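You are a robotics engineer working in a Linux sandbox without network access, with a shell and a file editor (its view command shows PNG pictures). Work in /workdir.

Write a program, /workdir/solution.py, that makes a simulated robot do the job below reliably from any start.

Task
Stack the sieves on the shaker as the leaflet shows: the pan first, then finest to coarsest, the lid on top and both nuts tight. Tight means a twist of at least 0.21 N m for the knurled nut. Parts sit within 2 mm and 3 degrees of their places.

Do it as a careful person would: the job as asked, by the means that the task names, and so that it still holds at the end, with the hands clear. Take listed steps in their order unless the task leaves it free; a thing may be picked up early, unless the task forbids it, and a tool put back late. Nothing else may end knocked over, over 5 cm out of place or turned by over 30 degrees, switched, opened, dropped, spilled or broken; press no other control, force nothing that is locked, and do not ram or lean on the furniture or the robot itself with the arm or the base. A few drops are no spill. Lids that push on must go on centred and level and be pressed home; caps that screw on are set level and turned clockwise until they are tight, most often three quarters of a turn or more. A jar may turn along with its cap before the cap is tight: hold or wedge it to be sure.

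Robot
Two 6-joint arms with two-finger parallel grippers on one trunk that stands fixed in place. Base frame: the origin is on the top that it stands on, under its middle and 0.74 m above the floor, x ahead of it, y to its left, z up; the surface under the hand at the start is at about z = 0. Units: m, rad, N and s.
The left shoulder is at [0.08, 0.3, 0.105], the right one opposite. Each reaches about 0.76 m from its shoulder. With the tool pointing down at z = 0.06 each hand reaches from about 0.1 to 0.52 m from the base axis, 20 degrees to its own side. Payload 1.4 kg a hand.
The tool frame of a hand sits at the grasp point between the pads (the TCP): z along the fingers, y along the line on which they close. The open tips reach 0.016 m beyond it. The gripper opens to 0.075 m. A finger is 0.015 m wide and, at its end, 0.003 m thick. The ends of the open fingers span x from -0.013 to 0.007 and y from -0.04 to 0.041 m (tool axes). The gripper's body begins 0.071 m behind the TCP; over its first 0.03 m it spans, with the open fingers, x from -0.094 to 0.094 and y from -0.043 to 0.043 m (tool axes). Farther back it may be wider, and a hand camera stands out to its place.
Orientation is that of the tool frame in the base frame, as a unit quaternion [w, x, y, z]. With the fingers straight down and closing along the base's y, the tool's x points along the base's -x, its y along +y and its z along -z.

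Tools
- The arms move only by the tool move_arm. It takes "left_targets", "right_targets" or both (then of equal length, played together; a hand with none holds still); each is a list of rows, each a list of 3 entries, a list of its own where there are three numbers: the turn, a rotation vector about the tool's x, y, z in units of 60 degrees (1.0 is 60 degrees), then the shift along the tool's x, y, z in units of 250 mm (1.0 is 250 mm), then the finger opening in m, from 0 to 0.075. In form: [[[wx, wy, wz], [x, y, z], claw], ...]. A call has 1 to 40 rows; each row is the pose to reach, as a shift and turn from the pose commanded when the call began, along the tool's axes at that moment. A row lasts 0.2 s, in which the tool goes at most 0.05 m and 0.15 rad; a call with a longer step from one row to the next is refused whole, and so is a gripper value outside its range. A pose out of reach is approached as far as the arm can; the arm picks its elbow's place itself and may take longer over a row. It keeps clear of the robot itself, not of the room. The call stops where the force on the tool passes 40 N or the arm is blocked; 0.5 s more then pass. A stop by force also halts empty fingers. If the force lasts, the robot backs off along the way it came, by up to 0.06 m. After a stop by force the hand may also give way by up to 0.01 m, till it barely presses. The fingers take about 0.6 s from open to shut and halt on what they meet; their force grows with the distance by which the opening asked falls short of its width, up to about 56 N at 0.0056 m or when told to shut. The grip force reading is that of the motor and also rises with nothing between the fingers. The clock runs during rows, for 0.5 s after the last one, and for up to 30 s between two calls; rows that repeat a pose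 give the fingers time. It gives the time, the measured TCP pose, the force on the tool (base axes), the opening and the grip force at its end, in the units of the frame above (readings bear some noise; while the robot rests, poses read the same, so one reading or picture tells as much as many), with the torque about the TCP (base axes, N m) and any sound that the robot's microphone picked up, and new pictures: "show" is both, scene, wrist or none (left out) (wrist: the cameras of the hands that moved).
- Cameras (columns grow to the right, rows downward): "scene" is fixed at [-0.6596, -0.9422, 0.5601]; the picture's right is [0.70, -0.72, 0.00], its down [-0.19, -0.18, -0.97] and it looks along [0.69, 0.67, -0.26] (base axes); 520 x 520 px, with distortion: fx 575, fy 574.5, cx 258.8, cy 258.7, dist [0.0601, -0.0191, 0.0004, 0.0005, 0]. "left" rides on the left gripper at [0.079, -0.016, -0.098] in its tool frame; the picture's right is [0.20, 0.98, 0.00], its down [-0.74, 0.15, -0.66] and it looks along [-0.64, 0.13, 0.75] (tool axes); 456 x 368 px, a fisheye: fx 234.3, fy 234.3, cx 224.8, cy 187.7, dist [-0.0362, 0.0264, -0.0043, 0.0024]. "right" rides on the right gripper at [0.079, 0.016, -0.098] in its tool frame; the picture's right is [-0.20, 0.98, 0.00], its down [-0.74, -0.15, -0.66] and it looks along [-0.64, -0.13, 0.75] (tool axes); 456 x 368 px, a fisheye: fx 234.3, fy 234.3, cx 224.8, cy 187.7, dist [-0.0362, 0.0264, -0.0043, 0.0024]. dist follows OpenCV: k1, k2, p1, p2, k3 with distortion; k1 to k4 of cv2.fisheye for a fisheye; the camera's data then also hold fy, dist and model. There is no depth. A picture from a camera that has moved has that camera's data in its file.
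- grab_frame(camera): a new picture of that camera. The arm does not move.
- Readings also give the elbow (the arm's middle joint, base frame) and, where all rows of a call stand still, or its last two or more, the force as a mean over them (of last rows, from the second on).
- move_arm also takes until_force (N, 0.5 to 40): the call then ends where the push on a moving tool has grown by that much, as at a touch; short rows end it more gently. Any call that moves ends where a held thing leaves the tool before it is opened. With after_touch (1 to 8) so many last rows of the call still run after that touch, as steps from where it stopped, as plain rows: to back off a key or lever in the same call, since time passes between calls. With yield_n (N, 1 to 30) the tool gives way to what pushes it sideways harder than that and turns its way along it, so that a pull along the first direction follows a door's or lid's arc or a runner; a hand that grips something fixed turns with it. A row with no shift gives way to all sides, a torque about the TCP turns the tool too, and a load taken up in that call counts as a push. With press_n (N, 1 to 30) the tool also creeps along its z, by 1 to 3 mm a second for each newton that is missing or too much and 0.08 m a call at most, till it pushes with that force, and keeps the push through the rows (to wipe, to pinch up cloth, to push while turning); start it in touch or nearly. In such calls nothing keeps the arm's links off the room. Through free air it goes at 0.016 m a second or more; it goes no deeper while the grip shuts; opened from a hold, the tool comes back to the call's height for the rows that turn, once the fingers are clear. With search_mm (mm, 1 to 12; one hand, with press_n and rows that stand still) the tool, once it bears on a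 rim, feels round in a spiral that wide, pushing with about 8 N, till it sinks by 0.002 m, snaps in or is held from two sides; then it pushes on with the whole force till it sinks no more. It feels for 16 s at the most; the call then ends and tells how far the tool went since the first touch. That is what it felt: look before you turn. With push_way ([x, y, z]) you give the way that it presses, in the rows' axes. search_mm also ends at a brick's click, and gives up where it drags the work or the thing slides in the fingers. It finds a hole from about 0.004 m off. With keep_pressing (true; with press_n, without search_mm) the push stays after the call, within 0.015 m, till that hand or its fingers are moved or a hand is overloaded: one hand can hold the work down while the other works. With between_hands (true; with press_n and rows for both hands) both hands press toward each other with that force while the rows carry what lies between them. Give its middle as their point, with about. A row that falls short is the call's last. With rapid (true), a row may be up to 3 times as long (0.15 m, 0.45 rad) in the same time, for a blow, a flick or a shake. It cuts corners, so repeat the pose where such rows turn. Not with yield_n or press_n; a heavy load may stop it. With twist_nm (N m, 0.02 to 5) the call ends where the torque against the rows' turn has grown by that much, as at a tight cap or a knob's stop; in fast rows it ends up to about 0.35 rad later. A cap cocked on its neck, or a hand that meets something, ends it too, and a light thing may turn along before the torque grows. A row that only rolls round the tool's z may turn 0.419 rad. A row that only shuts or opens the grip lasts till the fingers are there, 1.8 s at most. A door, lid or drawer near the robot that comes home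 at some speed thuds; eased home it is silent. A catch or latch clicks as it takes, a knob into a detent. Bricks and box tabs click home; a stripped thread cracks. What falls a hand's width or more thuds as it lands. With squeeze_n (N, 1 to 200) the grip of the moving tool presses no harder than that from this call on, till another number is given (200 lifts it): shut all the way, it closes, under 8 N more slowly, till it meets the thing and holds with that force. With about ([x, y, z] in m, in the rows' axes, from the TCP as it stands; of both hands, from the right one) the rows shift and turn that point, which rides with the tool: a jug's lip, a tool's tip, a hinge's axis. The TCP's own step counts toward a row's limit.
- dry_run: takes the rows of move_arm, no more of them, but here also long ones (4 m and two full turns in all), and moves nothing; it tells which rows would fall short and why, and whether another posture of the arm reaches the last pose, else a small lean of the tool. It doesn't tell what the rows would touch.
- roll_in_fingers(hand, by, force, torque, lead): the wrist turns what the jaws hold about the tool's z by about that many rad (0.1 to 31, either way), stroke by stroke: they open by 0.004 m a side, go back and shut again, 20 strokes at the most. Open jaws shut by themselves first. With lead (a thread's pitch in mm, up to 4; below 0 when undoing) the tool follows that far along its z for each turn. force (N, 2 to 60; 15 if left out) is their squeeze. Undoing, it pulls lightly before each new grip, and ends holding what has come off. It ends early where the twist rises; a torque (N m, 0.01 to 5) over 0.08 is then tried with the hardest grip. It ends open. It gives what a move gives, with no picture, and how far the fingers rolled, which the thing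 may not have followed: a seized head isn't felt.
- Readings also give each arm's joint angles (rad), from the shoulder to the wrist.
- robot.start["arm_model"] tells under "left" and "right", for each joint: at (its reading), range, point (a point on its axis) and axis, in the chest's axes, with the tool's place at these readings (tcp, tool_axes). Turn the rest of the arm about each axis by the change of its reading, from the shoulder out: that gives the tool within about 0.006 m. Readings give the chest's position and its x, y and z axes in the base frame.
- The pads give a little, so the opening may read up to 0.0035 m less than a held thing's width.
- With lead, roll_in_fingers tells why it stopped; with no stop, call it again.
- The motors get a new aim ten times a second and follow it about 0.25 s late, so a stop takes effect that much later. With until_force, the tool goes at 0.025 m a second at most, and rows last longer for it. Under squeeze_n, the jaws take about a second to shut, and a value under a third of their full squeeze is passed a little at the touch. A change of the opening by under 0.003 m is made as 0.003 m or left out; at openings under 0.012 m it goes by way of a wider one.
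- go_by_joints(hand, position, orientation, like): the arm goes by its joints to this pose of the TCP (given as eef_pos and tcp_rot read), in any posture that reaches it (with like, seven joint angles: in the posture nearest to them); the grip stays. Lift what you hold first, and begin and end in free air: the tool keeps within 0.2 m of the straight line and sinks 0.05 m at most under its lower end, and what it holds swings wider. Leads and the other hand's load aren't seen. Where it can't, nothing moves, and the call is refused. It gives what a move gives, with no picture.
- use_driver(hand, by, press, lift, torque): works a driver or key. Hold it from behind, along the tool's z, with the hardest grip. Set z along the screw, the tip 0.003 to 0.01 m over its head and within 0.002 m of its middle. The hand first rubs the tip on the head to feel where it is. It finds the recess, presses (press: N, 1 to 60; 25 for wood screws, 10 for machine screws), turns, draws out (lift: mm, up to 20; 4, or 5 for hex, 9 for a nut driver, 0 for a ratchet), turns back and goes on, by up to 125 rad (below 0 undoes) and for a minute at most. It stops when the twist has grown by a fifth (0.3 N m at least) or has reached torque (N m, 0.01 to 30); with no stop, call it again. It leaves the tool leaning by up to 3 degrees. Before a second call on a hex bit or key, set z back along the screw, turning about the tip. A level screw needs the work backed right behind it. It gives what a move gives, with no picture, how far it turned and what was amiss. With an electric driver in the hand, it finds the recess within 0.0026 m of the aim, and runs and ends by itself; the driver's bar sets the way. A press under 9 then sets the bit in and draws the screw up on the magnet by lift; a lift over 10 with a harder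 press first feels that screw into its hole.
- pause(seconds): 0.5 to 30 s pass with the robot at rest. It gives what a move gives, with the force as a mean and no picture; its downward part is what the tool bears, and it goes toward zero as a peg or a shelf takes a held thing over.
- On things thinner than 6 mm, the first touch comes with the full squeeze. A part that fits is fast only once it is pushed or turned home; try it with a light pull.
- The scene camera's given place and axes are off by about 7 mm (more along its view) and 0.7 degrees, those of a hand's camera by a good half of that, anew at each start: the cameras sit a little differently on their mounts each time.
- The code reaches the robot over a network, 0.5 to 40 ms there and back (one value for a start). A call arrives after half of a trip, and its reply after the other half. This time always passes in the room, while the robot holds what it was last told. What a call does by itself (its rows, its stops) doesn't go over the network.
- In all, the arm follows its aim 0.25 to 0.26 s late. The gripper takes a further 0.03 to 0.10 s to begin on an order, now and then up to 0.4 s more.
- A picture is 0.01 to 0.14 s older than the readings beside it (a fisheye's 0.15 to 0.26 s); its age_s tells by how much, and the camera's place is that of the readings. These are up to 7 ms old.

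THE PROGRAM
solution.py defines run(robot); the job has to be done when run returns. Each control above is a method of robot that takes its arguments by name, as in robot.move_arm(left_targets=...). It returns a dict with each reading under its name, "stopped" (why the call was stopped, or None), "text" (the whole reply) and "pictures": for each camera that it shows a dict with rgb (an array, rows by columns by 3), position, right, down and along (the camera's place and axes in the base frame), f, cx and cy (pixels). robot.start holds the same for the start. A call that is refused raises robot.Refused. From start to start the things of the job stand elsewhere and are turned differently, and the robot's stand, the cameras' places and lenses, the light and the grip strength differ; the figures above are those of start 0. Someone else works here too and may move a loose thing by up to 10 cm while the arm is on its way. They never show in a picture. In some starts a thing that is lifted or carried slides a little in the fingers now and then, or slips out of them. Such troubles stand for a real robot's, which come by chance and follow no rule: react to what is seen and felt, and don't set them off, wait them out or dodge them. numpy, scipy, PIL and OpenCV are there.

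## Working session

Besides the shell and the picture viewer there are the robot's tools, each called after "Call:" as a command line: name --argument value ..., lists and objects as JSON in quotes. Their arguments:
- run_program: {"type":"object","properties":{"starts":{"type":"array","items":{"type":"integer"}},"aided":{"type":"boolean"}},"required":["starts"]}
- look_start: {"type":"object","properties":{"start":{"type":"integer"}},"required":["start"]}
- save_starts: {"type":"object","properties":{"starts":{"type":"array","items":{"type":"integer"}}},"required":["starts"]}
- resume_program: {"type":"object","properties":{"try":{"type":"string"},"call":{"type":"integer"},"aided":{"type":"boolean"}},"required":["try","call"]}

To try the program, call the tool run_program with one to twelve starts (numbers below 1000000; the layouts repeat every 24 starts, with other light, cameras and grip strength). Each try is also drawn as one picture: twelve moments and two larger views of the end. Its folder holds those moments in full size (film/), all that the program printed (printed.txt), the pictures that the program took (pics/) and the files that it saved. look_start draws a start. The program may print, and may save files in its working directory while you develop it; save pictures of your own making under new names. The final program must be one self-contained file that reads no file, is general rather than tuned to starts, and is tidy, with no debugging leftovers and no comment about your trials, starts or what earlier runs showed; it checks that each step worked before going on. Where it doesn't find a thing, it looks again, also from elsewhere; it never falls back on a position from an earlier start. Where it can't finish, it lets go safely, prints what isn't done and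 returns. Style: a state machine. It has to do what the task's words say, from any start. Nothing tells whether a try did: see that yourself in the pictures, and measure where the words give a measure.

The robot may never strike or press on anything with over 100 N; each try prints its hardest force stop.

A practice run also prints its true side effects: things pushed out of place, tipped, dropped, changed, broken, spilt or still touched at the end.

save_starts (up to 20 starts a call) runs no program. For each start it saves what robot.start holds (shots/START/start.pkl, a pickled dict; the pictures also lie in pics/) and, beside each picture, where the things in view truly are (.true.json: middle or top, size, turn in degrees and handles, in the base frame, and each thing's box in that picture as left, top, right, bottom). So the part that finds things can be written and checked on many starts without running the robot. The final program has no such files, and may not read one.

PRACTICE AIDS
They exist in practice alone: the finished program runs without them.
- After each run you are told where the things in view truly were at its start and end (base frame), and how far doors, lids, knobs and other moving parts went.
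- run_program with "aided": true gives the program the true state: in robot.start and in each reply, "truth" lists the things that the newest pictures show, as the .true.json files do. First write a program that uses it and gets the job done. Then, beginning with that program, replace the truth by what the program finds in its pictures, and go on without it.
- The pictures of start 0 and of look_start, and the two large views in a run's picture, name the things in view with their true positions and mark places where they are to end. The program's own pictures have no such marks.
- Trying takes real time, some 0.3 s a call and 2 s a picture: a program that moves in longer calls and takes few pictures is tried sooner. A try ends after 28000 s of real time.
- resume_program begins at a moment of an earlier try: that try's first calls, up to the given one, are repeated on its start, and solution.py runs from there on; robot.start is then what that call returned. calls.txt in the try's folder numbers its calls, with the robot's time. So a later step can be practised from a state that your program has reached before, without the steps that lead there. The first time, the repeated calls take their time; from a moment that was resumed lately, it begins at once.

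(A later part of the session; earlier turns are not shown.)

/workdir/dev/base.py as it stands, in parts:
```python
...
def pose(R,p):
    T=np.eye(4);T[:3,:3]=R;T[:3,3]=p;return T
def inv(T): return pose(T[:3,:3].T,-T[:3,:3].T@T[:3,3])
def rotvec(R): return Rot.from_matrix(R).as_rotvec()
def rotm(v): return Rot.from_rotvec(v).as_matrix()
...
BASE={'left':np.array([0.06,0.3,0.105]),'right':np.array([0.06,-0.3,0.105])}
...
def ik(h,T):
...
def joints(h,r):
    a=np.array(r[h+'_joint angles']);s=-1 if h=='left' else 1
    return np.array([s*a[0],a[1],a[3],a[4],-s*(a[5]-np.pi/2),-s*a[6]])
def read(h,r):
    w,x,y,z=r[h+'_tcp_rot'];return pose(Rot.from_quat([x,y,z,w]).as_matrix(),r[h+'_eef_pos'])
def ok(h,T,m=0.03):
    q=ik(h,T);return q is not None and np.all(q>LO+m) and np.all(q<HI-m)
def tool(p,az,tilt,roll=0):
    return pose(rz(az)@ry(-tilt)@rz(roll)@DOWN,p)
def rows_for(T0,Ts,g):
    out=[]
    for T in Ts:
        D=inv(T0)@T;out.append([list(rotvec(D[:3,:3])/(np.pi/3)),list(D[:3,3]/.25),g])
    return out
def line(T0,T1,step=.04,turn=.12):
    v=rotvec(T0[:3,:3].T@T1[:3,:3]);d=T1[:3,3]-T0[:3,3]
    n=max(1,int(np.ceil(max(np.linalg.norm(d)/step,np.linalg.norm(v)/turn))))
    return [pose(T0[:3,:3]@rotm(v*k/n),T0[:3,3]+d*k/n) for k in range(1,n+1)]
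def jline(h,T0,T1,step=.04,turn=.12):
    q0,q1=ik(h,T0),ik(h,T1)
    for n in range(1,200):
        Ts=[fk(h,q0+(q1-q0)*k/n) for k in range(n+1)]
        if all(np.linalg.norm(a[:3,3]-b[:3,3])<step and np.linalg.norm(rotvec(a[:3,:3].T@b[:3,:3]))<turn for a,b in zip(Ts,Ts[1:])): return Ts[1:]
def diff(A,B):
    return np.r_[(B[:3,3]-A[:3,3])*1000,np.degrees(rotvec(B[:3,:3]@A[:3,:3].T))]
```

```bash
cd /workdir; ls -R runs/004_start0; head -c 2500 runs/004_start0/printed.txt; cat runs/004_start0/calls.txt
```

```text
runs/004_start0:
calls.txt
film
film.png
log.pkl
pics
printed.txt
solution.py

runs/004_start0/film:
00_0s.png
01_0s.png
02_5s.png
03_5s.png
04_5s.png
05_5s.png
06_10s.png
07_10s.png
08_10s.png
09_10s.png
10_10s.png
11_10s.png

runs/004_start0/pics:
000_left.json
000_left.png
000_right.json
000_right.png
000_scene.json
000_scene.png
002_left.json
002_left.png
003_right.json
003_right.png
004_left.json
004_left.png
006_right.json
006_right.png
008_scene.json
008_scene.png
/workdir/runs/004_start0 ['.link', 'solution.py', 'printed.txt', 'pics'] True ['Refused', 'start']
{'stopped': None, 'text': 'left hand would fall short: row 2, 3 (row 2: joint 4 at its end (1 is at the shoulder); short by 0.014 m and 0.0 rad; no clear posture reaches the last pose from here; it does with the tool turned by [0.0, -0.524, 0.0] rad about the base axes)', 'left hand would fall short': 'row 2, 3 (row 2: joint 4 at its end (1 is at the shoulder); short by 0.014 m and 0.0 rad; no clear posture reaches the last pose from here; it does with the tool turned by [0.0, -0.524, 0.0] rad about the base axes)', 'truth': [{'name': 'sieve pan', 'centre': [0.405, -0.407, 0.017], 'size': [0.104, 0.104, 0.034], 'yaw': 177.0, 'tilt': 0, 'foot_top_z': [0.0, 0.034]}, {'name': 'blue sieve', 'centre':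 [0.236, 0.183, 0.017], 'size': [0.104, 0.104, 0.034], 'yaw': -61.0, 'tilt': 0, 'foot_top_z': [0.0, 0.034]}, {'name': 'green sieve', 'centre': [0.299, -0.246, 0.017], 'size': [0.104, 0.104, 0.034], 'yaw': -84.0, 'tilt': 0, 'foot_top_z': [0.0, 0.034]}, {'name': 'yellow sieve', 'centre': [0.392, 0.381, 0.017], 'size': [0.104, 0.104, 0.034], 'yaw': -91.0, 'tilt': 0, 'foot_top_z': [0.0, 0.034]}, {'name': 'red sieve', 'centre': [0.248, 0.393, 0.017], 'size': [0.104, 0.104, 0.034], 'yaw': -2.0, 'tilt': 0, 'foot_top_z': [0.0, 0.034]}, {'name': 'black sieve', 'centre': [0.432, 0.231, 0.017], 'size': [0.104, 0.104, 0.034], 'yaw': -131.0, 'tilt': 0, 'foot_top_z': [0.0, 0.034]}, {'name': 'clamp lid', 'centre': [0.486, -0.186, 0.019], 'size': [0.164, 0.108, 0.038], 'yaw': 100.0, 'tilt': 0, 'foot_top_z': [0.0, 0.038]}, {'name': 'knurled nut', 'centre': [0.3, -0.147, 0.008], 'size': [0.028, 0.028, 0.015], 'yaw': -75.0, 'tilt': 0, 'foot_top_z': [0.0, 0.015]}, {'name': 'knurled nut', 'centre': [0.25, 0.032, 0.008], 'size': [0.028, 0.028, 0.015], 'yaw': -48.0, 'tilt': 0, 'foot_top_z': [0.0, 0.015]}, {'name': 'leaflet', 'centre': [0.67, 0.312, 0.133], 'size': [0.42, 0.193, 0.265], 'yaw': -90.0, 'tilt': 0, 'foot_top_z': [0.0, 0.265]}], 'pictures': {}}
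left 6 1.9 3.0 None [ 4.9    -3.6    -1.9    -0.793  -0.388  -0.1674] [-0.2865  0.2793  0.5894 -1.2464 -0.504   0.573 ] [-0.9, -0.9, -1.9] [-0.03, -0.01, -0.01]
t: 1.9
left_eef_pos: [0.4049, 0.2964, 0.3281]
left_tcp_rot: [0.346, -0.001, 0.938, -0.007]
left_wrist_force: [-0.9, -0.9, -1.9]
left_ft_torque: [-0.03, -0.01, -0.01]
left_finger_gap: 0.0749
left_grasp_force: 0.0
left_joint angles: [0.005, 0.065, 0.0, 1.002, 1.368, 1.562, 0.01]
left1 0.1 s dry_run
2 1.9 s move_arm
3 3.6 s move_arm
4 5.4 s move_arm
5 7.1 s move_arm
6 9.6 s pause
7 9.7 s grab_frame
```

```bash
cd /workdir; cat > dev/mont.py <<'E'
import sys,glob,os
from PIL import Image,ImageDraw
# mont.py out cols scale files...
out,cols,sc=sys.argv[1],int(sys.argv[2]),float(sys.argv[3]);fs=sys.argv[4:]
ims=[Image.open(f).convert('RGB') for f in fs]
ims=[i.resize((int(i.width*sc),int(i.height*sc)),Image.LANCZOS) for i in ims]
w=max(i.width for i in ims);h=max(i.height for i in ims)
M=Image.new('RGB',(w*cols,h*((len(ims)+cols-1)//cols)))
for k,(i,f) in enumerate(zip(ims,fs)):
    ImageDraw.Draw(i).text((3,3),os.path.basename(f)[:-4],fill='red');M.paste(i,(w*(k%cols),h*(k//cols)))
M.save(out)
E
python3 dev/mont.py view/a.png 3 1 runs/004_start0/pics/00[2-8]*.png
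```

```text
(no output)
```

View /workdir/view/a.png

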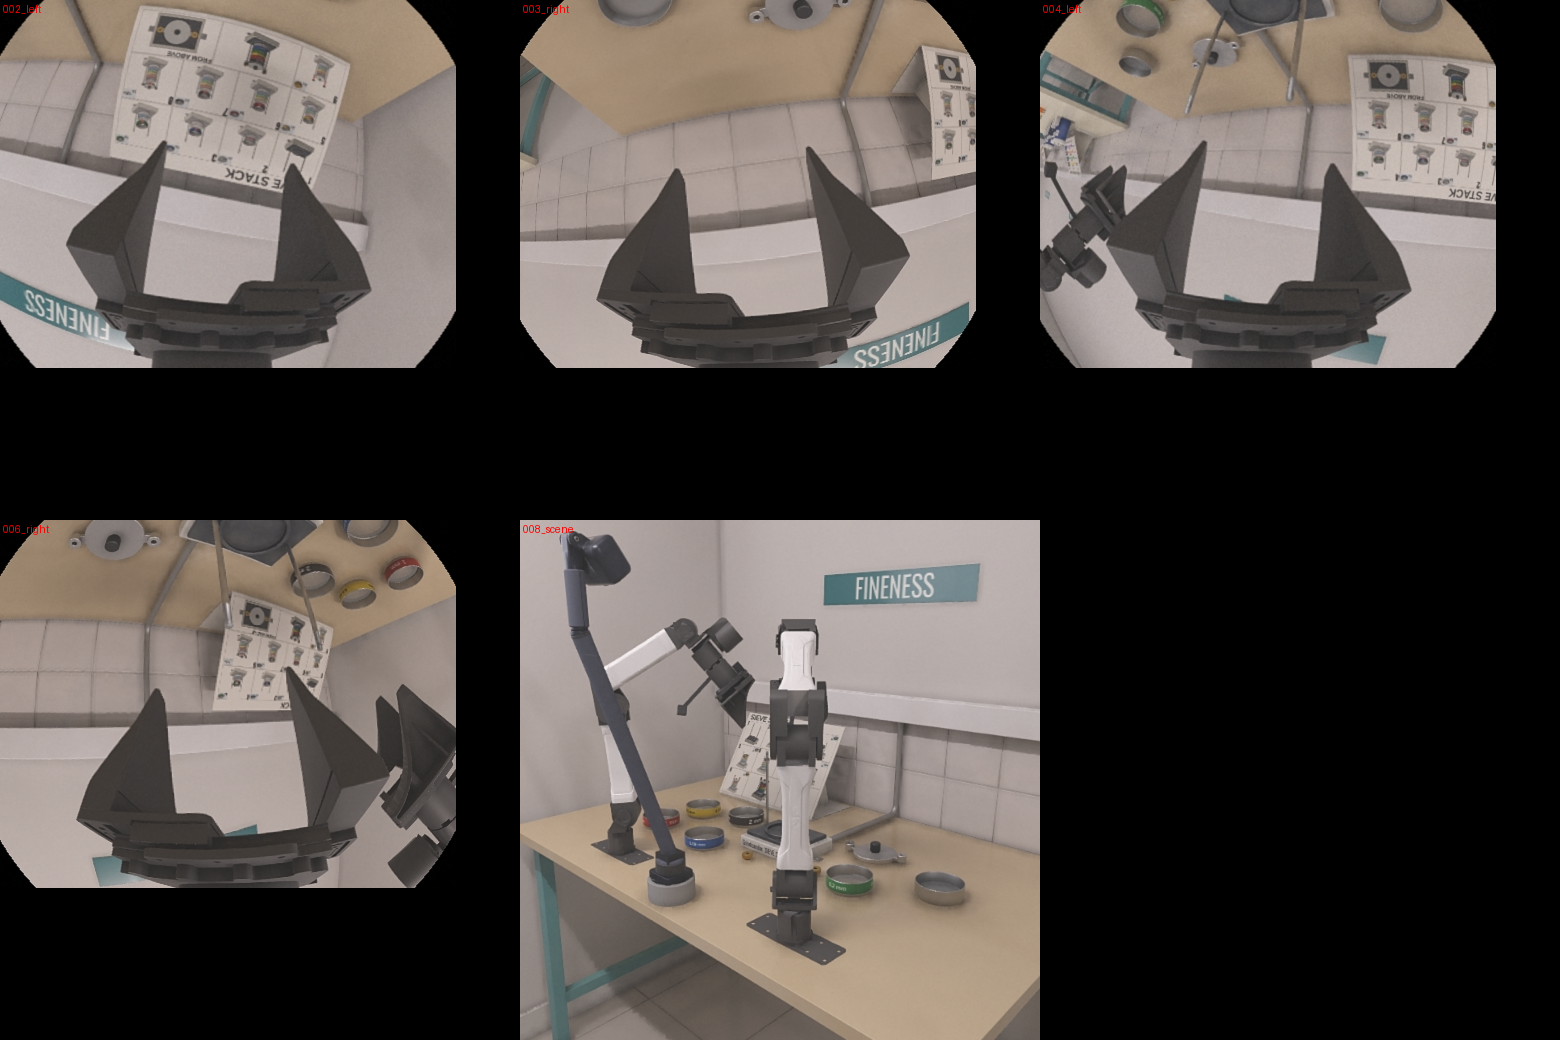

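```bash
cd /workdir; cat >> dev/base.py <<'E'
class Cam:
    def __init__(s,p):
        s.rgb=p.get('rgb');s.f=p['f'];s.fy=p.get('fy',p['f']);s.c=np.array([p['cx'],p['cy']]);s.k=np.array(p['dist']);s.fish=p['model']=='fisheye'
        U,_,V=np.linalg.svd(np.array([p['right'],p['down'],p['along']]).T);s.T=pose(U@V,p['position'])
    def pix(s,X):
        X=np.asarray(X,float);k=s.k
        if s.fish:
            r=np.hypot(X[...,0],X[...,1])+1e-12;t=np.arctan2(r,X[...,2]);t2=t*t
            return s.c+X[...,:2]*(s.f*t*(1+t2*(k[0]+t2*(k[1]+t2*(k[2]+t2*k[3]))))/r)[...,None]
        x=X[...,0]/X[...,2];y=X[...,1]/X[...,2];r2=x*x+y*y;g=1+r2*(k[0]+r2*(k[1]+r2*k[4]))
        return s.c+np.stack([s.f*(x*g+2*k[2]*x*y+k[3]*(r2+2*x*x)),s.fy*(y*g+k[2]*(r2+2*y*y)+2*k[3]*x*y)],-1)
    def proj(s,X,T=None):
        T=s.T if T is None else T
        return s.pix((np.asarray(X,float)-T[:3,3])@T[:3,:3])
    def ray(s,uv):
        d=(np.asarray(uv,float)-s.c)/[s.f,s.fy];rd=np.linalg.norm(d,axis=-1)+1e-12;t=rd.copy();k=s.k
        for _ in range(12):
            t2=t*t
            t=rd/(1+t2*(k[0]+t2*(k[1]+t2*(k[2]+t2*k[3])))) if s.fish else rd/(1+t2*(k[0]+t2*(k[1]+t2*k[4])))
        if not s.fish: t=np.arctan(t)
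        return np.concatenate([d*(np.sin(t)/rd)[...,None],np.cos(t)[...,None]],-1)
    def hit(s,uv,z):
        d=s.ray(uv)@s.T[:3,:3].T;return s.T[:3,3]+d*((z-s.T[2,3])/d[...,2])[...,None]
E
python3 - <<'E'
import sys;sys.path.insert(0,'/workdir/dev')
from base import *
d=pickle.load(open('/workdir/shots/0/start.pkl','rb'))
print(Cam(d['pictures']['left']).hit([68,47],0),Cam(d['pictures']['right']).hit([396,63],0))
print(Cam(d['pictures']['left']).hit([160,122],0.03),Cam(d['pictures']['right']).hit([113,137],0.03))
for h in BASE:
    print(inv(read(h,d))@Cam(d['pictures'][h]).T)
E
cat > dev/rig.py <<'E'
class Rig:
    def __init__(s,robot):
        s.robot=robot;s.r=robot.start;s.C={h:read(h,s.r) for h in BASE};s.g={h:.075 for h in BASE};s.log=[]
    def anchor(s,h,T):
        q=Rot.from_matrix(T[:3,:3]).as_quat()
        s.r=s.robot.go_by_joints(hand=h,position=list(T[:3,3]),orientation=[q[3],q[0],q[1],q[2]]);s.C[h]=T
        s.note(h,'anchor')
    def note(s,h,tag,quiet=False):
        r=s.r;T=s.C[h]
        s.log.append(dict(h=h,tag=tag,C=T.copy(),r={k:v for k,v in r.items() if k!='text'}))
        if not quiet or r['stopped']: print(h[0],tag,r['t'],r['stopped'],np.round(diff(T,read(h,r)),1),np.round(np.degrees(joints(h,r)-ik(h,T)),2),r[h+'_wrist_force'],r[h+'_finger_gap'])
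    def go(s,h,T,j=True,g=None,tag='',step=.04,turn=.12,quiet=False,**k):
        if not ok(h,T,.01): print('NO',tag,ik(h,T));return
        if g is not None: s.g[h]=g
        Ts=jline(h,s.C[h],T,step,turn) if j else line(s.C[h],T,step,turn)
        s.r=s.robot.move_arm(**{h+'_targets':rows_for(s.C[h],Ts,s.g[h])},**k);s.C[h]=T
        s.note(h,tag,quiet);return s.r
    def save(s): pickle.dump(s.log,open('log.pkl','wb'))
def polar(h,az,r,z,tilt=0,roll=0):
    return tool(BASE[h]*[1,1,0]+[r*np.cos(az),r*np.sin(az),z],az,tilt,roll)
def azim(h,p): return np.arctan2(p[1]-BASE[h][1],p[0]-BASE[h][0])
E
cat dev/base.py dev/rig.py > solution.py; cat >> solution.py <<'E'
def run(robot):
    g=Rig(robot);tr={t['name']:np.array(t['centre']) for t in robot.start['truth']}
    for h in BASE:
        g.anchor(h,polar(h,0,.3,.16))
    for h in BASE:
        s=1 if h=='left' else -1
        for az,rr,z,tl,ro in [(0,.15,.16,0,0),(.8,.15,.16,0,0),(-.7,.15,.16,0,0),(-1.4,.15,.16,0,0),(-.7,.15,.12,-.3,0),(-.7,.22,.16,0,0),(-.7,.25,.2,.2,0)]:
            g.go(h,polar(h,az*s,rr,z,tl,ro),show='wrist',quiet=True)
        g.go(h,polar(h,0,.2,.16),quiet=True)
    def above(h,p,dr,z,tilt=0,roll=0,**k):
        az=azim(h,p);r=np.hypot(*(p-BASE[h])[:2])
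        return g.go(h,polar(h,az,r+dr,z,tilt,roll),show='wrist',quiet=True,**k)
    h='left'
    above(h,tr['red sieve'],0,.12);above(h,tr['red sieve'],0,.06);above(h,tr['red sieve'],0,.12)
    above(h,tr['yellow sieve'],-.02,.1,.4);above(h,tr['yellow sieve'],-.04,.07,.5);above(h,tr['yellow sieve'],-.02,.12,.1)
    g.go(h,polar(h,0,.2,.16),quiet=True)
    p=np.array([.25,.032,0]);above(h,p,-.02,.1);above(h,p,0,.04);above(h,p,0,.04,.4);above(h,p,0,.12,.2)
    g.go(h,polar(h,0,.2,.16),quiet=True)
    h='right'
    above(h,tr['sieve pan'],0,.12);above(h,tr['sieve pan'],0,.06);above(h,tr['sieve pan'],0,.12)
    above(h,tr['clamp lid'],0,.12,.15);above(h,tr['clamp lid'],0,.06,.15);above(h,tr['clamp lid'],-.03,.06,.6);above(h,tr['clamp lid'],0,.12,.2)
    g.go(h,polar(h,0,.2,.16),quiet=True)
    g.save()
E
```

```text
[ 0.3535  0.1205 -0.    ] [ 0.3713 -0.097  -0.    ]
[0.4148 0.2366 0.03  ] [ 0.393  -0.4083  0.03  ]
[[ 0.2016 -0.7382 -0.6438  0.0773]
 [ 0.9795  0.1529  0.1315 -0.0162]
 [ 0.0014 -0.657   0.7539 -0.0988]
 [ 0.      0.      0.      1.    ]]
[[-0.2029 -0.7383 -0.6433  0.0785]
 [ 0.9792 -0.1532 -0.1331  0.0155]
 [-0.0003 -0.6569  0.754  -0.0983]
 [ 0.      0.      0.      1.    ]]
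```

Call:
run_program --starts '[0]' --aided true

```text
start 0: the program ran to its end; ended at 57 s after 38 calls; force stops 1, the hardest at 52 N; side effects: none; picture: runs/005_start0/film.png
truly, at the start (base frame, m): sieve pan middle [0.405, -0.407, 0.017], turned 177.0 degrees; blue sieve middle [0.236, 0.183, 0.017], turned -61.0 degrees; green sieve middle [0.299, -0.246, 0.017], turned -84.0 degrees; yellow sieve middle [0.392, 0.381, 0.017], turned -91.0 degrees; red sieve middle [0.248, 0.393, 0.017], turned -2.0 degrees; black sieve middle [0.432, 0.231, 0.017], turned -131.0 degrees; clamp lid middle [0.486, -0.186, 0.019], turned 100.0 degrees; knurled nut middle [0.3, -0.147, 0.008], turned -75.0 degrees; knurled nut middle [0.25, 0.032, 0.008], turned -48.0 degrees; leaflet middle [0.67, 0.312, 0.133], turned -90.0 degrees
truly, at the end (base frame, m): sieve pan middle [0.405, -0.407, 0.017], turned 177.0 degrees; blue sieve middle [0.236, 0.183, 0.017], turned -61.0 degrees; green sieve middle [0.299, -0.246, 0.017], turned -84.0 degrees; yellow sieve middle [0.392, 0.381, 0.017], turned -91.0 degrees; red sieve middle [0.248, 0.393, 0.017], turned -2.0 degrees; black sieve middle [0.432, 0.231, 0.017], turned -131.0 degrees; clamp lid middle [0.486, -0.186, 0.019], turned 100.0 degrees; knurled nut middle [0.3, -0.147, 0.008], turned -75.0 degrees; knurled nut middle [0.25, 0.032, 0.008], turned -48.0 degrees
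l anchor 0.8 None [10.3 -5.2 -2.4 -0.6 -1.6  0.1] [-0.52  0.84 -0.81 -1.66 -0.62  0.69] [-0.2, -0.8, 0.9] 0.0749
r anchor 1.6 None [10.6  3.1 -0.2  0.5 -1.6 -0.3] [ 0.29  0.9  -1.45 -1.2   0.5  -0.57] [0.6, 0.3, 1.8] 0.0749
l  45.5 stopped in row 7 (left hand): the force on the tool passed its limit at 52 N (the readings are from after the stop); the commanded pose is now the measured one [   5.6 -224.5  -14.4  -28.2   -6.9  -49. ] [-35.58   9.8   -4.44 -17.89 -25.43 -11.57] [-1.4, -2.1, 0.1] 0.0746
```

```bash
cd /workdir; ls runs/005_start0/pics/*.png | xargs -n1 basename | tr '\n' ' '; P=runs/005_start0/pics; python3 dev/mont.py view/a.png 4 0.85 $P/00[3-9]*.png $P/01[1-5]*.png; python3 dev/mont.py view/b.png 4 0.85 $P/0{19,21,23,26,27,28,31,32,34,35,36,22}*.png
```

```text
000_left.png 000_right.png 000_scene.png 003_left.png 004_left.png 005_left.png 007_left.png 008_left.png 009_left.png 011_left.png 013_right.png 014_right.png 016_right.png 017_right.png 018_right.png 020_right.png 021_right.png 023_left.png 025_left.png 026_left.png 027_left.png 028_left.png 029_left.png 032_left.png 033_left.png 034_left.png 036_left.png 038_right.png 039_right.png 041_right.png 042_right.png 043_right.png 044_right.png 046_right.png Traceback (most recent call last):
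  File "/workdir/dev/mont.py", line 5, in <module>
    ims=[Image.open(f).convert('RGB') for f in fs]
         ~~~~~~~~~~^^^
    fp = builtins.open(filename, "rb")
FileNotFoundError: [Errno 2] No such file or directory: 'runs/005_start0/pics/019*.png'
```

View /workdir/view/a.png

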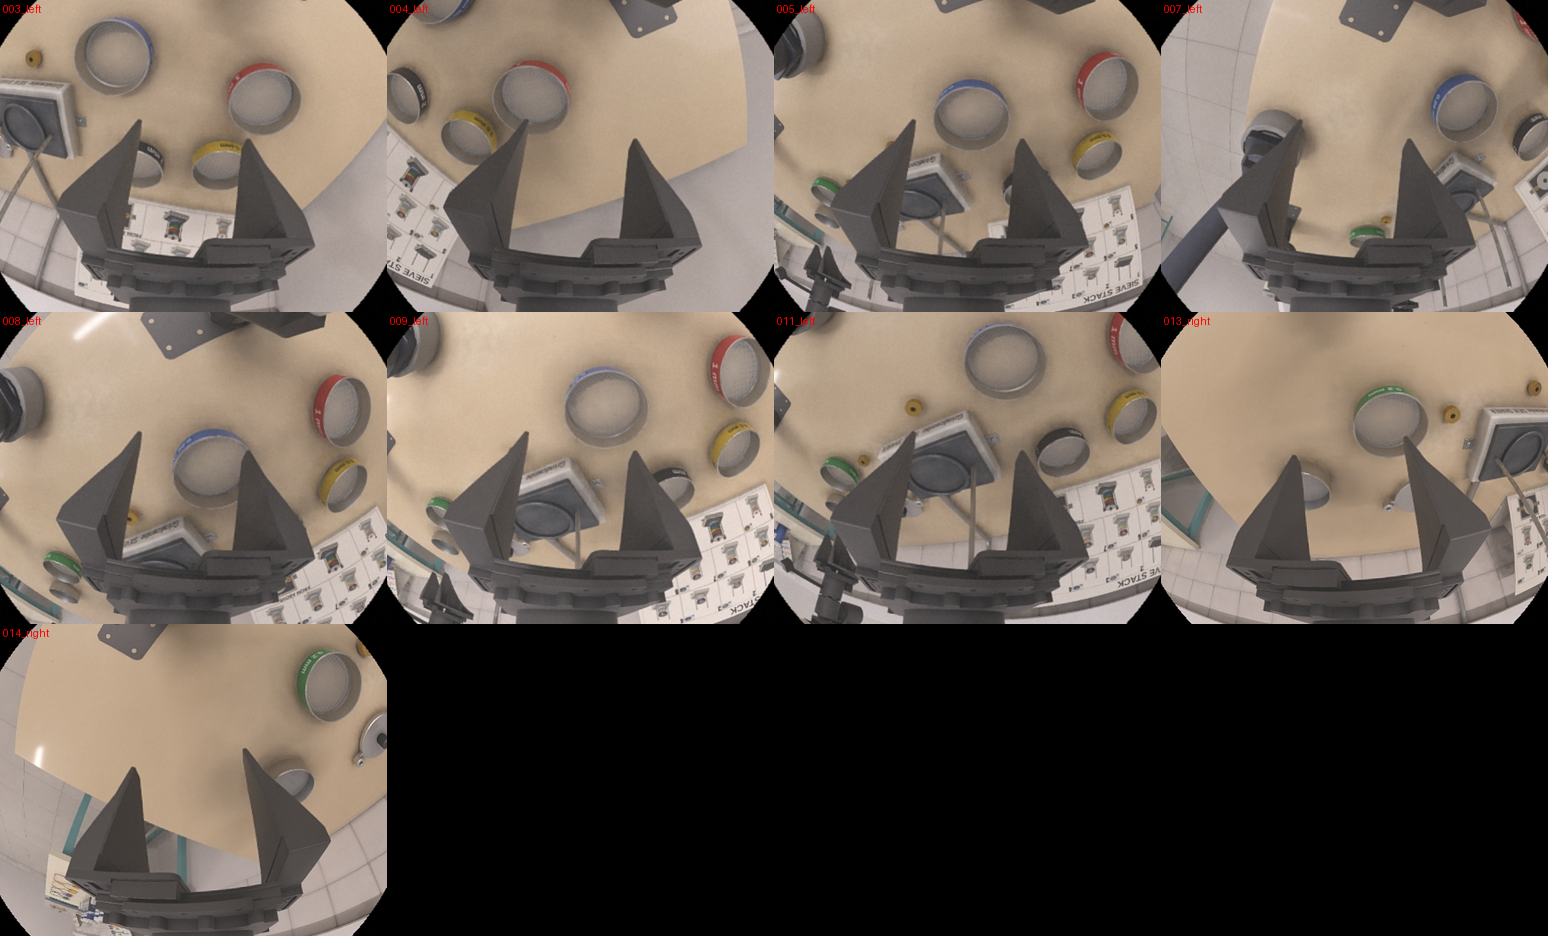

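View /workdir/view/b.png

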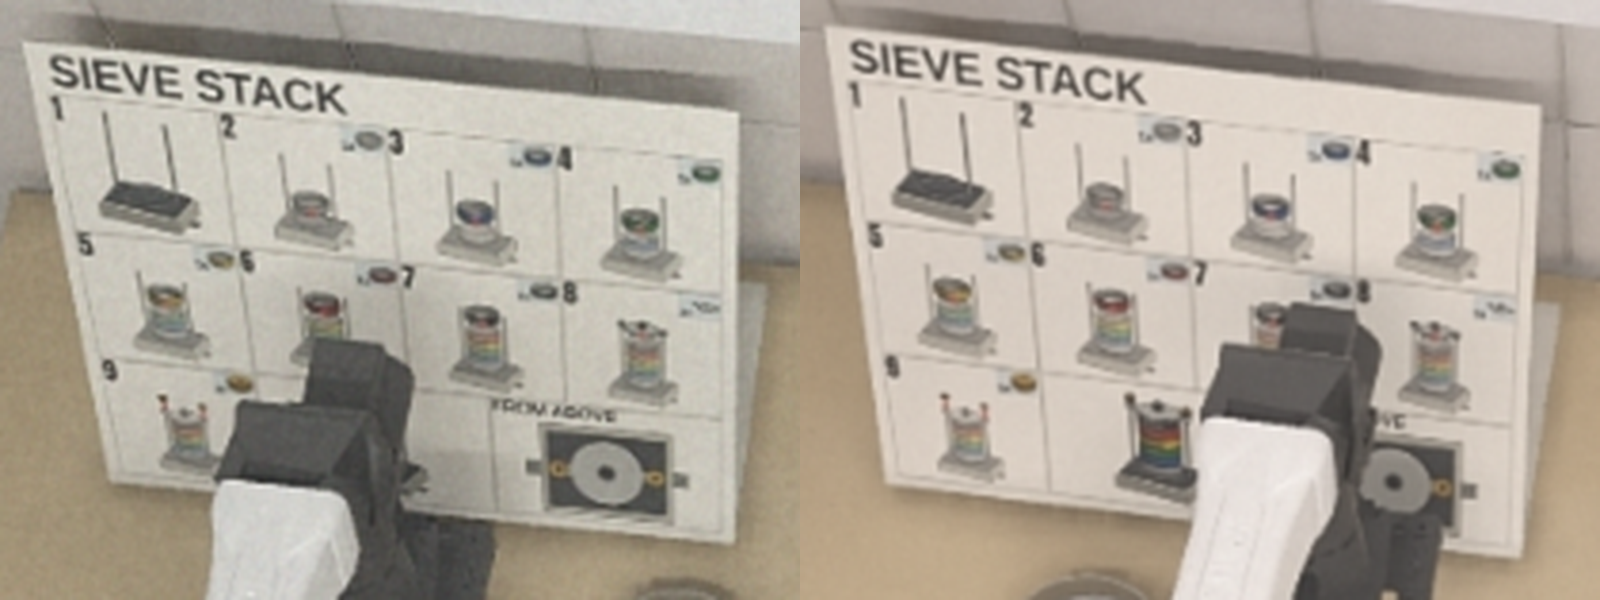

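```bash
cd /workdir; cat > dev/zoom.py <<'E'
import sys
from PIL import Image
# zoom.py out cols scale file:l,t,r,b ...
out,cols,sc=sys.argv[1],int(sys.argv[2]),float(sys.argv[3]);ims=[]
for a in sys.argv[4:]:
    f,b=a.split(':');b=[int(x) for x in b.split(',')]
    i=Image.open(f).convert('RGB').crop(b);ims.append(i.resize((int(i.width*sc),int(i.height*sc)),Image.BICUBIC))
w=max(i.width for i in ims);h=max(i.height for i in ims)
M=Image.new('RGB',(w*cols,h*((len(ims)+cols-1)//cols)))
for k,i in enumerate(ims): M.paste(i,(w*(k%cols),h*(k//cols)))
M.save(out)
E
P=runs/005_start0/pics; python3 dev/mont.py view/b.png 4 0.85 $P/0{25,27,28,32,33,34,36,38,39,42,43,44}*.png
```

```text
(no output)
```

View /workdir/view/b.png

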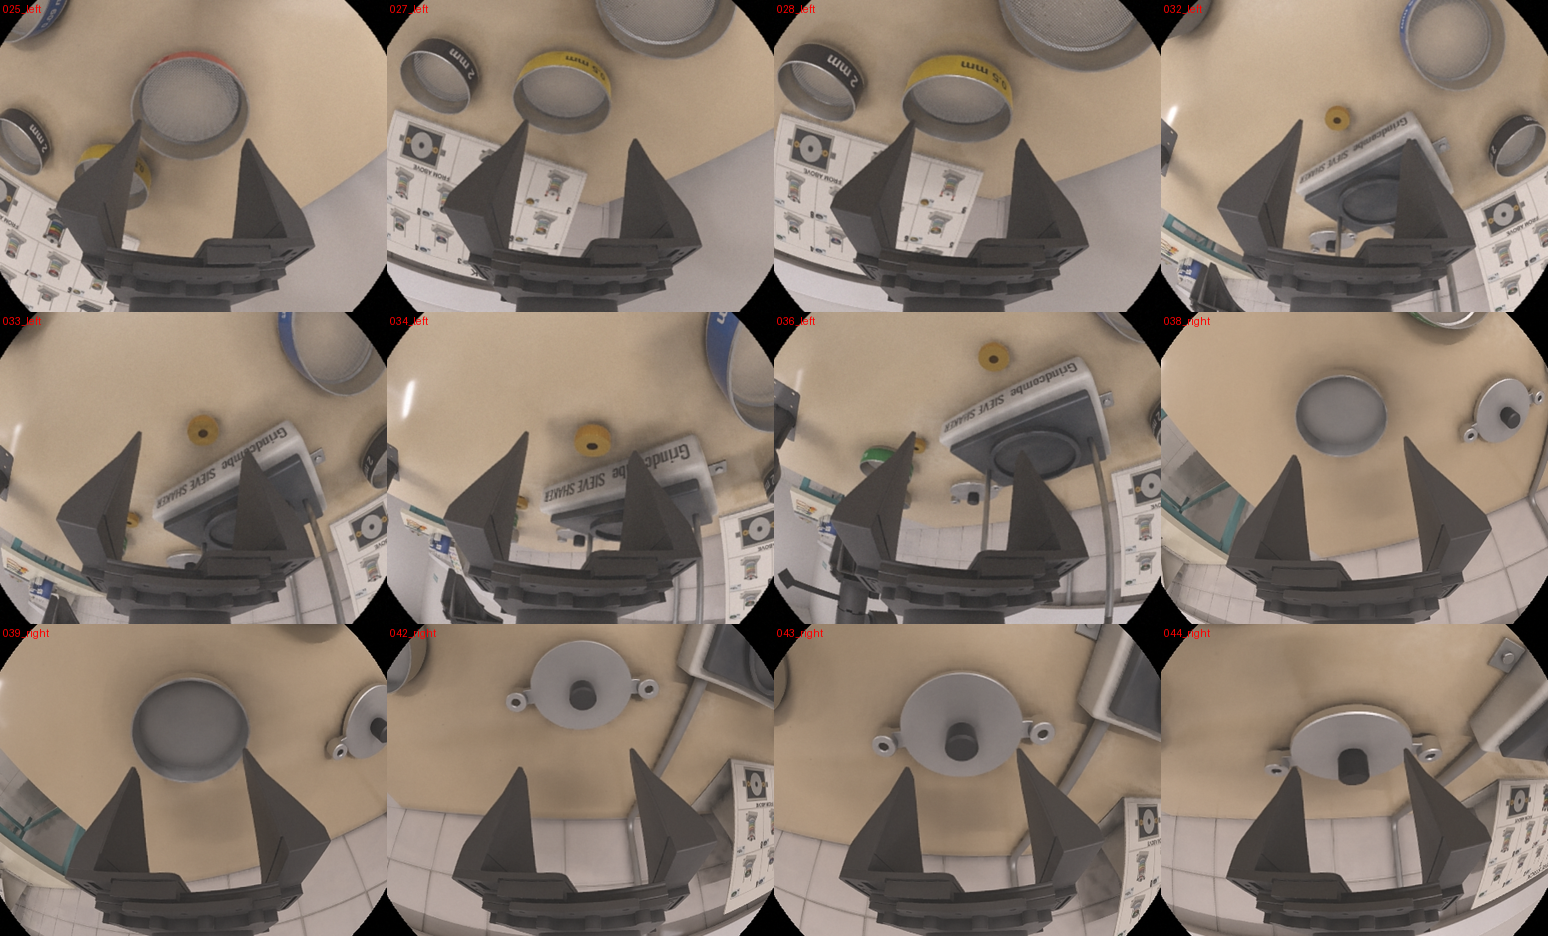

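```bash
cd /workdir; P=runs/005_start0/pics; python3 dev/zoom.py view/a.png 2 3.4 $P/043_right.png:105,45,345,195 $P/044_right.png:105,65,345,215 $P/028_left.png:110,40,350,190 $P/039_right.png:105,50,345,200
```

```text
(no output)
```

View /workdir/view/a.png

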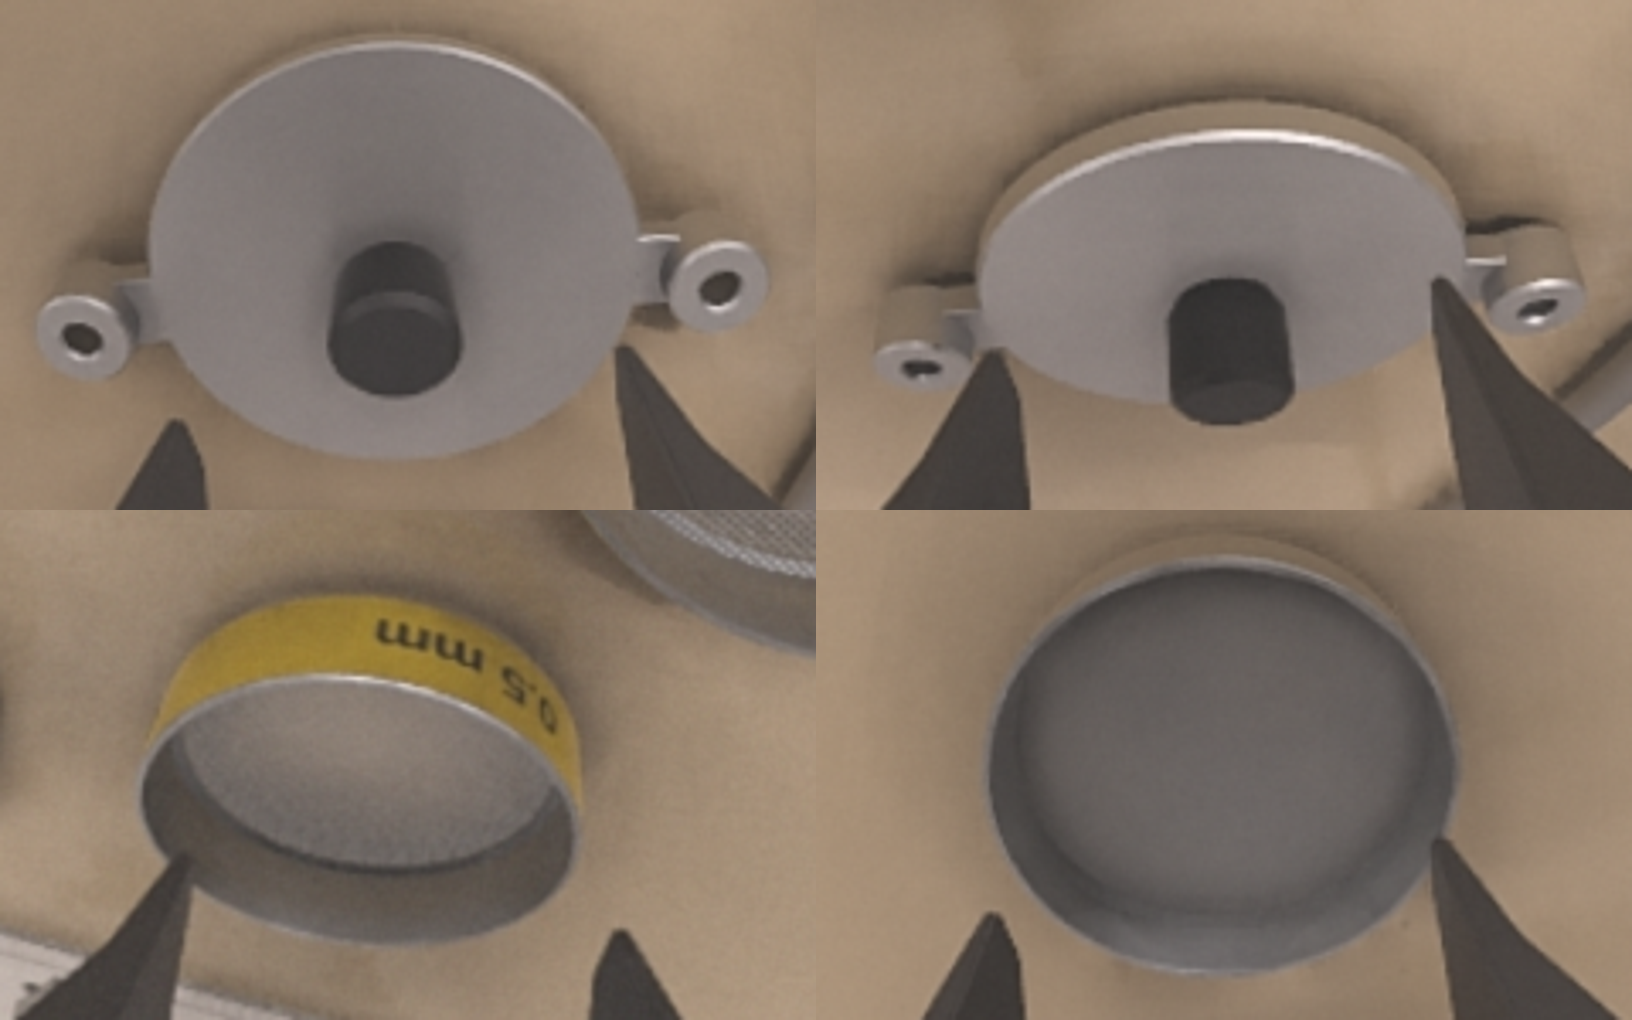

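```bash
cd /workdir; cat > dev/eng0.py <<'E'
from base import *
import json
def load(path):
    p=json.load(open(path[:-4]+'.json'));p['rgb']=cv2.imread(path)[...,::-1].copy();return p
class View(Cam):
    def __init__(s,p):
        super().__init__(p)
        f=cv2.GaussianBlur(s.rgb.astype(np.float32),(0,0),.6)
        s.im=np.dstack([f.mean(2),f[...,0]-f[...,1],f[...,1]-f[...,2]])
        H,W=f.shape[:2];v,u=np.mgrid[:H,:W]
        s.valid=np.hypot(u-s.c[0],v-s.c[1])<238 if s.fish else np.ones((H,W),bool)
        s.valid[:2]=s.valid[-2:]=False;s.valid[:,:2]=s.valid[:,-2:]=False
    def sample(s,uv,im=None):
        im=s.im if im is None else im
        sh=uv.shape[:-1];m=uv.reshape(-1,uv.shape[-2],2).astype(np.float32)
        return cv2.remap(im,m,None,cv2.INTER_LINEAR,borderMode=cv2.BORDER_REPLICATE).reshape(sh+im.shape[2:])
    def seen(s,uv):
        i=np.round(uv).astype(int);H,W=s.valid.shape
        return s.valid[np.clip(i[...,1],0,H-1),np.clip(i[...,0],0,W-1)]
    def mask_hand(s):
        L=cv2.GaussianBlur(s.im[...,0],(0,0),1);ref=np.median(L[335:360,200:260])
        d=((L<max(ref*1.9,ref+35))&s.valid).astype(np.uint8);d[:125]=0
        d=cv2.morphologyEx(d,cv2.MORPH_OPEN,np.ones((3,3),np.uint8))
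        n,lab=cv2.connectedComponents(d);k=np.bincount(lab[335:360,200:260].ravel()).argmax()
        s.valid&=~cv2.dilate((lab==k).astype(np.uint8),np.ones((7,7),np.uint8)).astype(bool)
def circle(c,r,n=120):
    a=np.arange(n)*2*np.pi/n;N=np.c_[np.cos(a),np.sin(a),0*a]
    return np.array(c)+r*N,np.c_[-np.sin(a),np.cos(a),0*a],N
def seg(a,b,n):
    a,b=np.array(a,float),np.array(b,float);t=(np.arange(n)+.5)/n
    return a+t[:,None]*(b-a),np.tile((b-a)/np.linalg.norm(b-a),(n,1))
def measure(v,Xc,Dc,sig,wl=1.,wc=1.,pol=0):
    """soft edge search across each point; returns image target, normal, weight, strength"""
    u=v.pix(Xc);t=v.pix(Xc+1e-4*Dc)-u;t/=np.linalg.norm(t,axis=1)[:,None]+1e-12;n=np.c_[t[:,1],-t[:,0]]
    k=int(np.ceil(sig*2.5*2))+2;o=np.arange(-k,k+1)*.5
    uv=u[:,None]+o[None,:,None]*n[:,None]
    P=sum(v.sample(uv+a*t[:,None]) for a in (-1.2,0,1.2))/3
    G=(P[:,2:]-P[:,:-2])/(P[:,1:-1,:1]+20);o=o[1:-1]
    pol=np.broadcast_to(pol,len(u))[:,None];wl=np.broadcast_to(wl,len(u))[:,None];wc=np.broadcast_to(wc,len(u))[:,None]
    gl=np.where(pol==0,G[...,0],np.maximum(G[...,0]*pol,0))
    S=np.sqrt((wl*gl)**2+wc**2*(G[...,1]**2+G[...,2]**2))*v.seen(uv[:,1:-1])
    a,b,c=S[:,:-2],S[:,1:-1],S[:,2:];pk=(b>a)&(b>=c)&(a>0)&(c>0)
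    pos=o[1:-1]+.25*(a-c)/np.minimum(a-2*b+c,-1e-9)*pk
    q=pk*b**2/(b**2+.03**2)
    w=q*np.exp(-pos**2/(2*sig**2));j=w.argmax(1);i=np.arange(len(u))
    return u+pos[i,j][:,None]*n,n,w[i,j],v.seen(u)
def draw(v,pts,sc=3,box=None):
    im=cv2.resize(v.rgb[...,::-1],None,fx=sc,fy=sc,interpolation=cv2.INTER_CUBIC)
    for uv,col in pts:
        for p in uv:
            if np.all(np.abs(p)<2000): cv2.circle(im,tuple(np.round(((p+.5)*sc-.5)*16).astype(int)),12,col,-1,cv2.LINE_AA,4)
    if box: im=im[box[1]*sc:box[3]*sc,box[0]*sc:box[2]*sc]
    return im
def bump(T,x): return pose(rotm(x[3:])@T[:3,:3],T[:3,3]+x[:3])
def fit_cam(v,model,T,sigs,prior=(.02,.1)):
    T0=T.copy()
    for sig in sigs:
        X,D,wl,wc,pol=model(T[:3,3])
        R=T[:3,:3];Xc=(X-T[:3,3])@R;tg,n,w,seen=measure(v,Xc,D@R,sig,wl,wc,pol)
        f=lambda T:((v.proj(X,T)-tg)*n).sum(1)
        r=f(T);J=np.array([(f(bump(T,e*1e-5))-r)/1e-5 for e in np.eye(6)]).T
        P=np.diag(1/np.repeat(prior,3)**2);x0=np.r_[T[:3,3]-T0[:3,3],rotvec(T[:3,:3]@T0[:3,:3].T)]
        W=w/sig**2/4;H=J.T@(J*W[:,None])+P
        T=bump(T,-np.linalg.solve(H,J.T@(W*r)+P@x0))
    return T,w.sum(),seen.sum(),np.sqrt(np.diag(np.linalg.inv(H)))
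def sieve_edges(c,eye,band=True,zb=.006):
    out=[]
    X,D,N=circle([c[0],c[1],.034],.052);out.append((X,D,.3,1.5,0))
    X,D,N=circle([c[0],c[1],.034],.050);out.append((X,D,1,0,-1))
    if band:
        X,D,N=circle([c[0],c[1],zb],.052);e=eye-X;m=(N*e).sum(1)>.1*np.linalg.norm(e,axis=1);out.append((X[m],D[m],1,1,0))
    return out
def join(parts):
    return [np.concatenate([p[0] for p in parts]),np.concatenate([p[1] for p in parts])]+[np.concatenate([np.full(len(p[0]),float(p[k])) for p in parts]) for k in (2,3,4)]
E
cat > dev/t1.py <<'E'
import sys;sys.path.insert(0,'/workdir/dev')
from eng0 import *
log=pickle.load(open('runs/005_start0/log.pkl','rb'))
tr={t['name']:np.array(t['centre']) for t in json.load(open('shots/0/pics/000_scene.true.json'))['things']}
def model(eye): return join(sum([sieve_edges(c,eye,'pan' not in n) for n,c in tr.items() if 'sieve' in n and np.linalg.norm(c-eye)<.45],[]))
ims=[]
for e in log:
    h=e['h'];p=e['r']['pictures'].get(h)
    if p is None: continue
    v=View(p);v.mask_hand();best=None
    rng=np.random.default_rng(0)
    for k in range(12):
        T=bump(v.T,np.r_[rng.normal(0,.004,3),rng.normal(0,.035,3)]*(k>0))
        o=fit_cam(v,model,T,[8,8,6,6,4,4,3,2,2,1.5,1,1])
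        if best is None or o[1]>best[1]: best=o
    best=fit_cam(v,model,best[0],[1,1,.7,.7,.7])
    T=best[0];print(h[0],np.round(np.degrees(joints(h,e['r']))),np.round(diff(v.T,T),1),int(best[1]),best[2],np.round(best[3]*np.repeat([1000,57.3],3),1))
    ims.append(draw(v,[(v.proj(model(T[:3,3])[0],T),(0,255,0))],2,(0,0,456,220)))
cv2.imwrite('view/a.png',np.vstack([np.hstack(ims[i:i+2]) for i in (0,14)]))
E
python3 dev/t1.py
```

```text
l [ -1. -16. 109.  86.  -1.   1.] [63.1 13.7  5.3 -4.7  7.3  3.1] 179 628 [1.4 1.5 0.7 0.3 0.3 0.1]
l [ 45. -17. 111.  86.  -0.   1.] [ 1.5 -3.2 -3.6  1.9 -3.  -0.6] 230 411 [0.9 2.3 1.2 0.5 0.2 0.1]
l [-39. -17. 110.  86.  -1.  -1.] [-7.6 -5.5 -5.3 -2.3 -2.6  5.9] 521 851 [0.5 0.9 0.5 0.1 0.1 0.1]
l [-79. -17. 111.  86.  -1.  -1.] [-4.8 -2.7  9.2 -1.5  3.2  0.1] 85 126 [ 5.5 13.8  4.4  1.6  1.   4.3]
l [-41.  -2. 112.  87.   0.   1.] [-19.8  -8.4  -5.5  -3.3  -4.2  -0.7] 380 629 [0.6 1.3 1.1 0.3 0.1 0.1]
l [-40.  -2.  99.  84.  -0.   0.] [-16.7  -5.4  -8.1  -0.2  -0.4   2.3] 450 733 [0.6 0.8 0.6 0.2 0.2 0.1]
l [-40.  -3.  91.  83.  -1.   0.] [-14.   -7.2  -9.8  -0.1   0.2   2.4] 392 620 [1.2 1.1 0.8 0.2 0.3 0.1]
r [  0. -16. 109.  86.   0.  -0.] [33.2  8.2  2.4 -0.2  1.1  0.7] 96 173 [4.2 7.1 3.1 1.2 0.8 1.7]
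r [-45. -17. 110.  86.  -0.  -1.] [-4.6 10.4  5.7 -0.7 -0.3  2.7] 170 315 [2.5 4.2 2.8 0.6 0.6 1. ]
r [ 40. -17. 111.  86.   1.   0.] [ 1.5 -3.1 -9.5  0.1 -2.6  2.5] 11 52 [12.1 13.2 17.1  2.8  3.   1.6]
r [ 80. -17. 111.  86.   0.   0.] [-0.   4.  15.6  0.8  2.3  0.5] 121 177 [ 2.9 15.5  4.8  1.2  0.7  3.7]
r [ 40.  -2. 112.  87.  -0.  -0.] [ 9.9 -1.6 -2.  -3.2 -1.4 -2.5] 1 56 [12.3 15.4 17.6  3.4  3.2  3.5]
r [40. -2. 99. 84.  0. -1.] [-23.4  -2.8  -4.1  -2.7  -3.    4.1] 54 173 [7.2 6.5 6.5 1.7 1.5 0.5]
r [40. -2. 91. 83.  0. -0.] [-4.5  2.  -9.4 -1.7  1.5  3.3] 269 377 [1.6 1.7 1.4 0.4 0.4 0.2]
l [ 26.  -5. 109.  76.   0.   0.] [ -1.4 -11.6   2.4   1.   -3.4  -1. ] 333 530 [0.5 1.  0.6 0.3 0.2 0.1]
l [ 26.  -3. 120.  64.   0.   0.] [16.8 25.  19.9 -8.5  4.2  1.3] 155 484 [0.6 1.  1.  0.4 0.2 0.1]
l [ 26.  -3. 110.  72.   0.   0.] [ -1.6   0.2 -22.1   0.4  -2.9   2.7] 233 360 [0.6 1.  0.7 0.3 0.2 0.1]
l [ 14.  -1. 110.  49.   1.  -1.] [-15.5  -0.4   6.1  -1.5  -0.1   3.8] 322 542 [0.6 0.8 0.5 0.2 0.2 0.1]
l [ 14.  -7. 126.  38.   1.  -0.] [ 0.1 12.4 11.1 -1.8  0.4  1.6] 98 594 [0.5 1.1 0.7 0.2 0.2 0.3]
l [14. 14. 90. 67.  0. -0.] [ -3.2  -0.7 -12.1   0.8  -7.    2.7] 360 545 [0.5 0.5 0.5 0.1 0.2 0.1]
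l [-54.  16.  92.  73.  -0.  -1.] [-7.6  5.8  1.8 -2.8 -2.   5.8] 294 471 [0.5 1.1 0.9 0.3 0.1 0.1]
l [-55.  23.  94.  63.  -0.  -0.] [-18.2   1.2  22.8  -4.7  -1.5   2.4] 134 229 [0.5 1.7 1.9 0.6 0.4 0.1]
l [-55.   6. 119.  36.  -1.  -0.] [-12.4  -0.3  -5.3  -4.8  -3.6   2.3] 69 132 [1.6 1.6 2.1 1.1 0.6 0.2]
l [-54.  10.  94.  60.  -0.  -0.] [-3.1 -0.8 25.5 -6.1  2.   0.7] 51 175 [4.6 3.7 4.9 0.5 1.3 0.4]
r [-17.  30.  67.  83.  -1.  -1.] [-14.2  13.6  11.3   1.1  -1.3   2.4] 203 297 [2.  2.  1.  0.5 0.6 0.2]
r [-17.  31.  78.  72.  -1.  -1.] [ 7.4 -6.6 17.3  3.2  2.1  0.7] 84 157 [5.3 7.2 1.9 1.7 1.7 5.4]
r [-17.  31.  67.  80.  -1.  -1.] [ -1.1  -1.7 -21.3   0.5  -2.2   0.8] 181 240 [3.7 6.2 1.1 0.6 0.6 5.4]
r [15. 46. 38. 86. -0. -0.] [ 11.2 -10.6   8.3  -2.7   6.7   5.6] 22 55 [15.4 13.2 17.6  3.2  4.   4.4]
r [15. 45. 58. 72. -0. -0.] [-1.3  6.4  8.9 -7.5 -0.5 -1. ] 16 60 [15.1 14.9 15.1  3.   3.5  4. ]
r [ 15.  14. 108.  28.  -0.  -0.] [-0.5  1.7  6.  -6.4 -0.6 -1. ] 5 33 [16.1 17.3 13.6  4.3  4.8  4.1]
r [15. 40. 50. 76. -0. -0.] [-11.6  -1.5  -5.3  -1.5  -0.5  -1.3] 0 34 [16.3 17.9 17.6  3.7  4.9  4.5]
```

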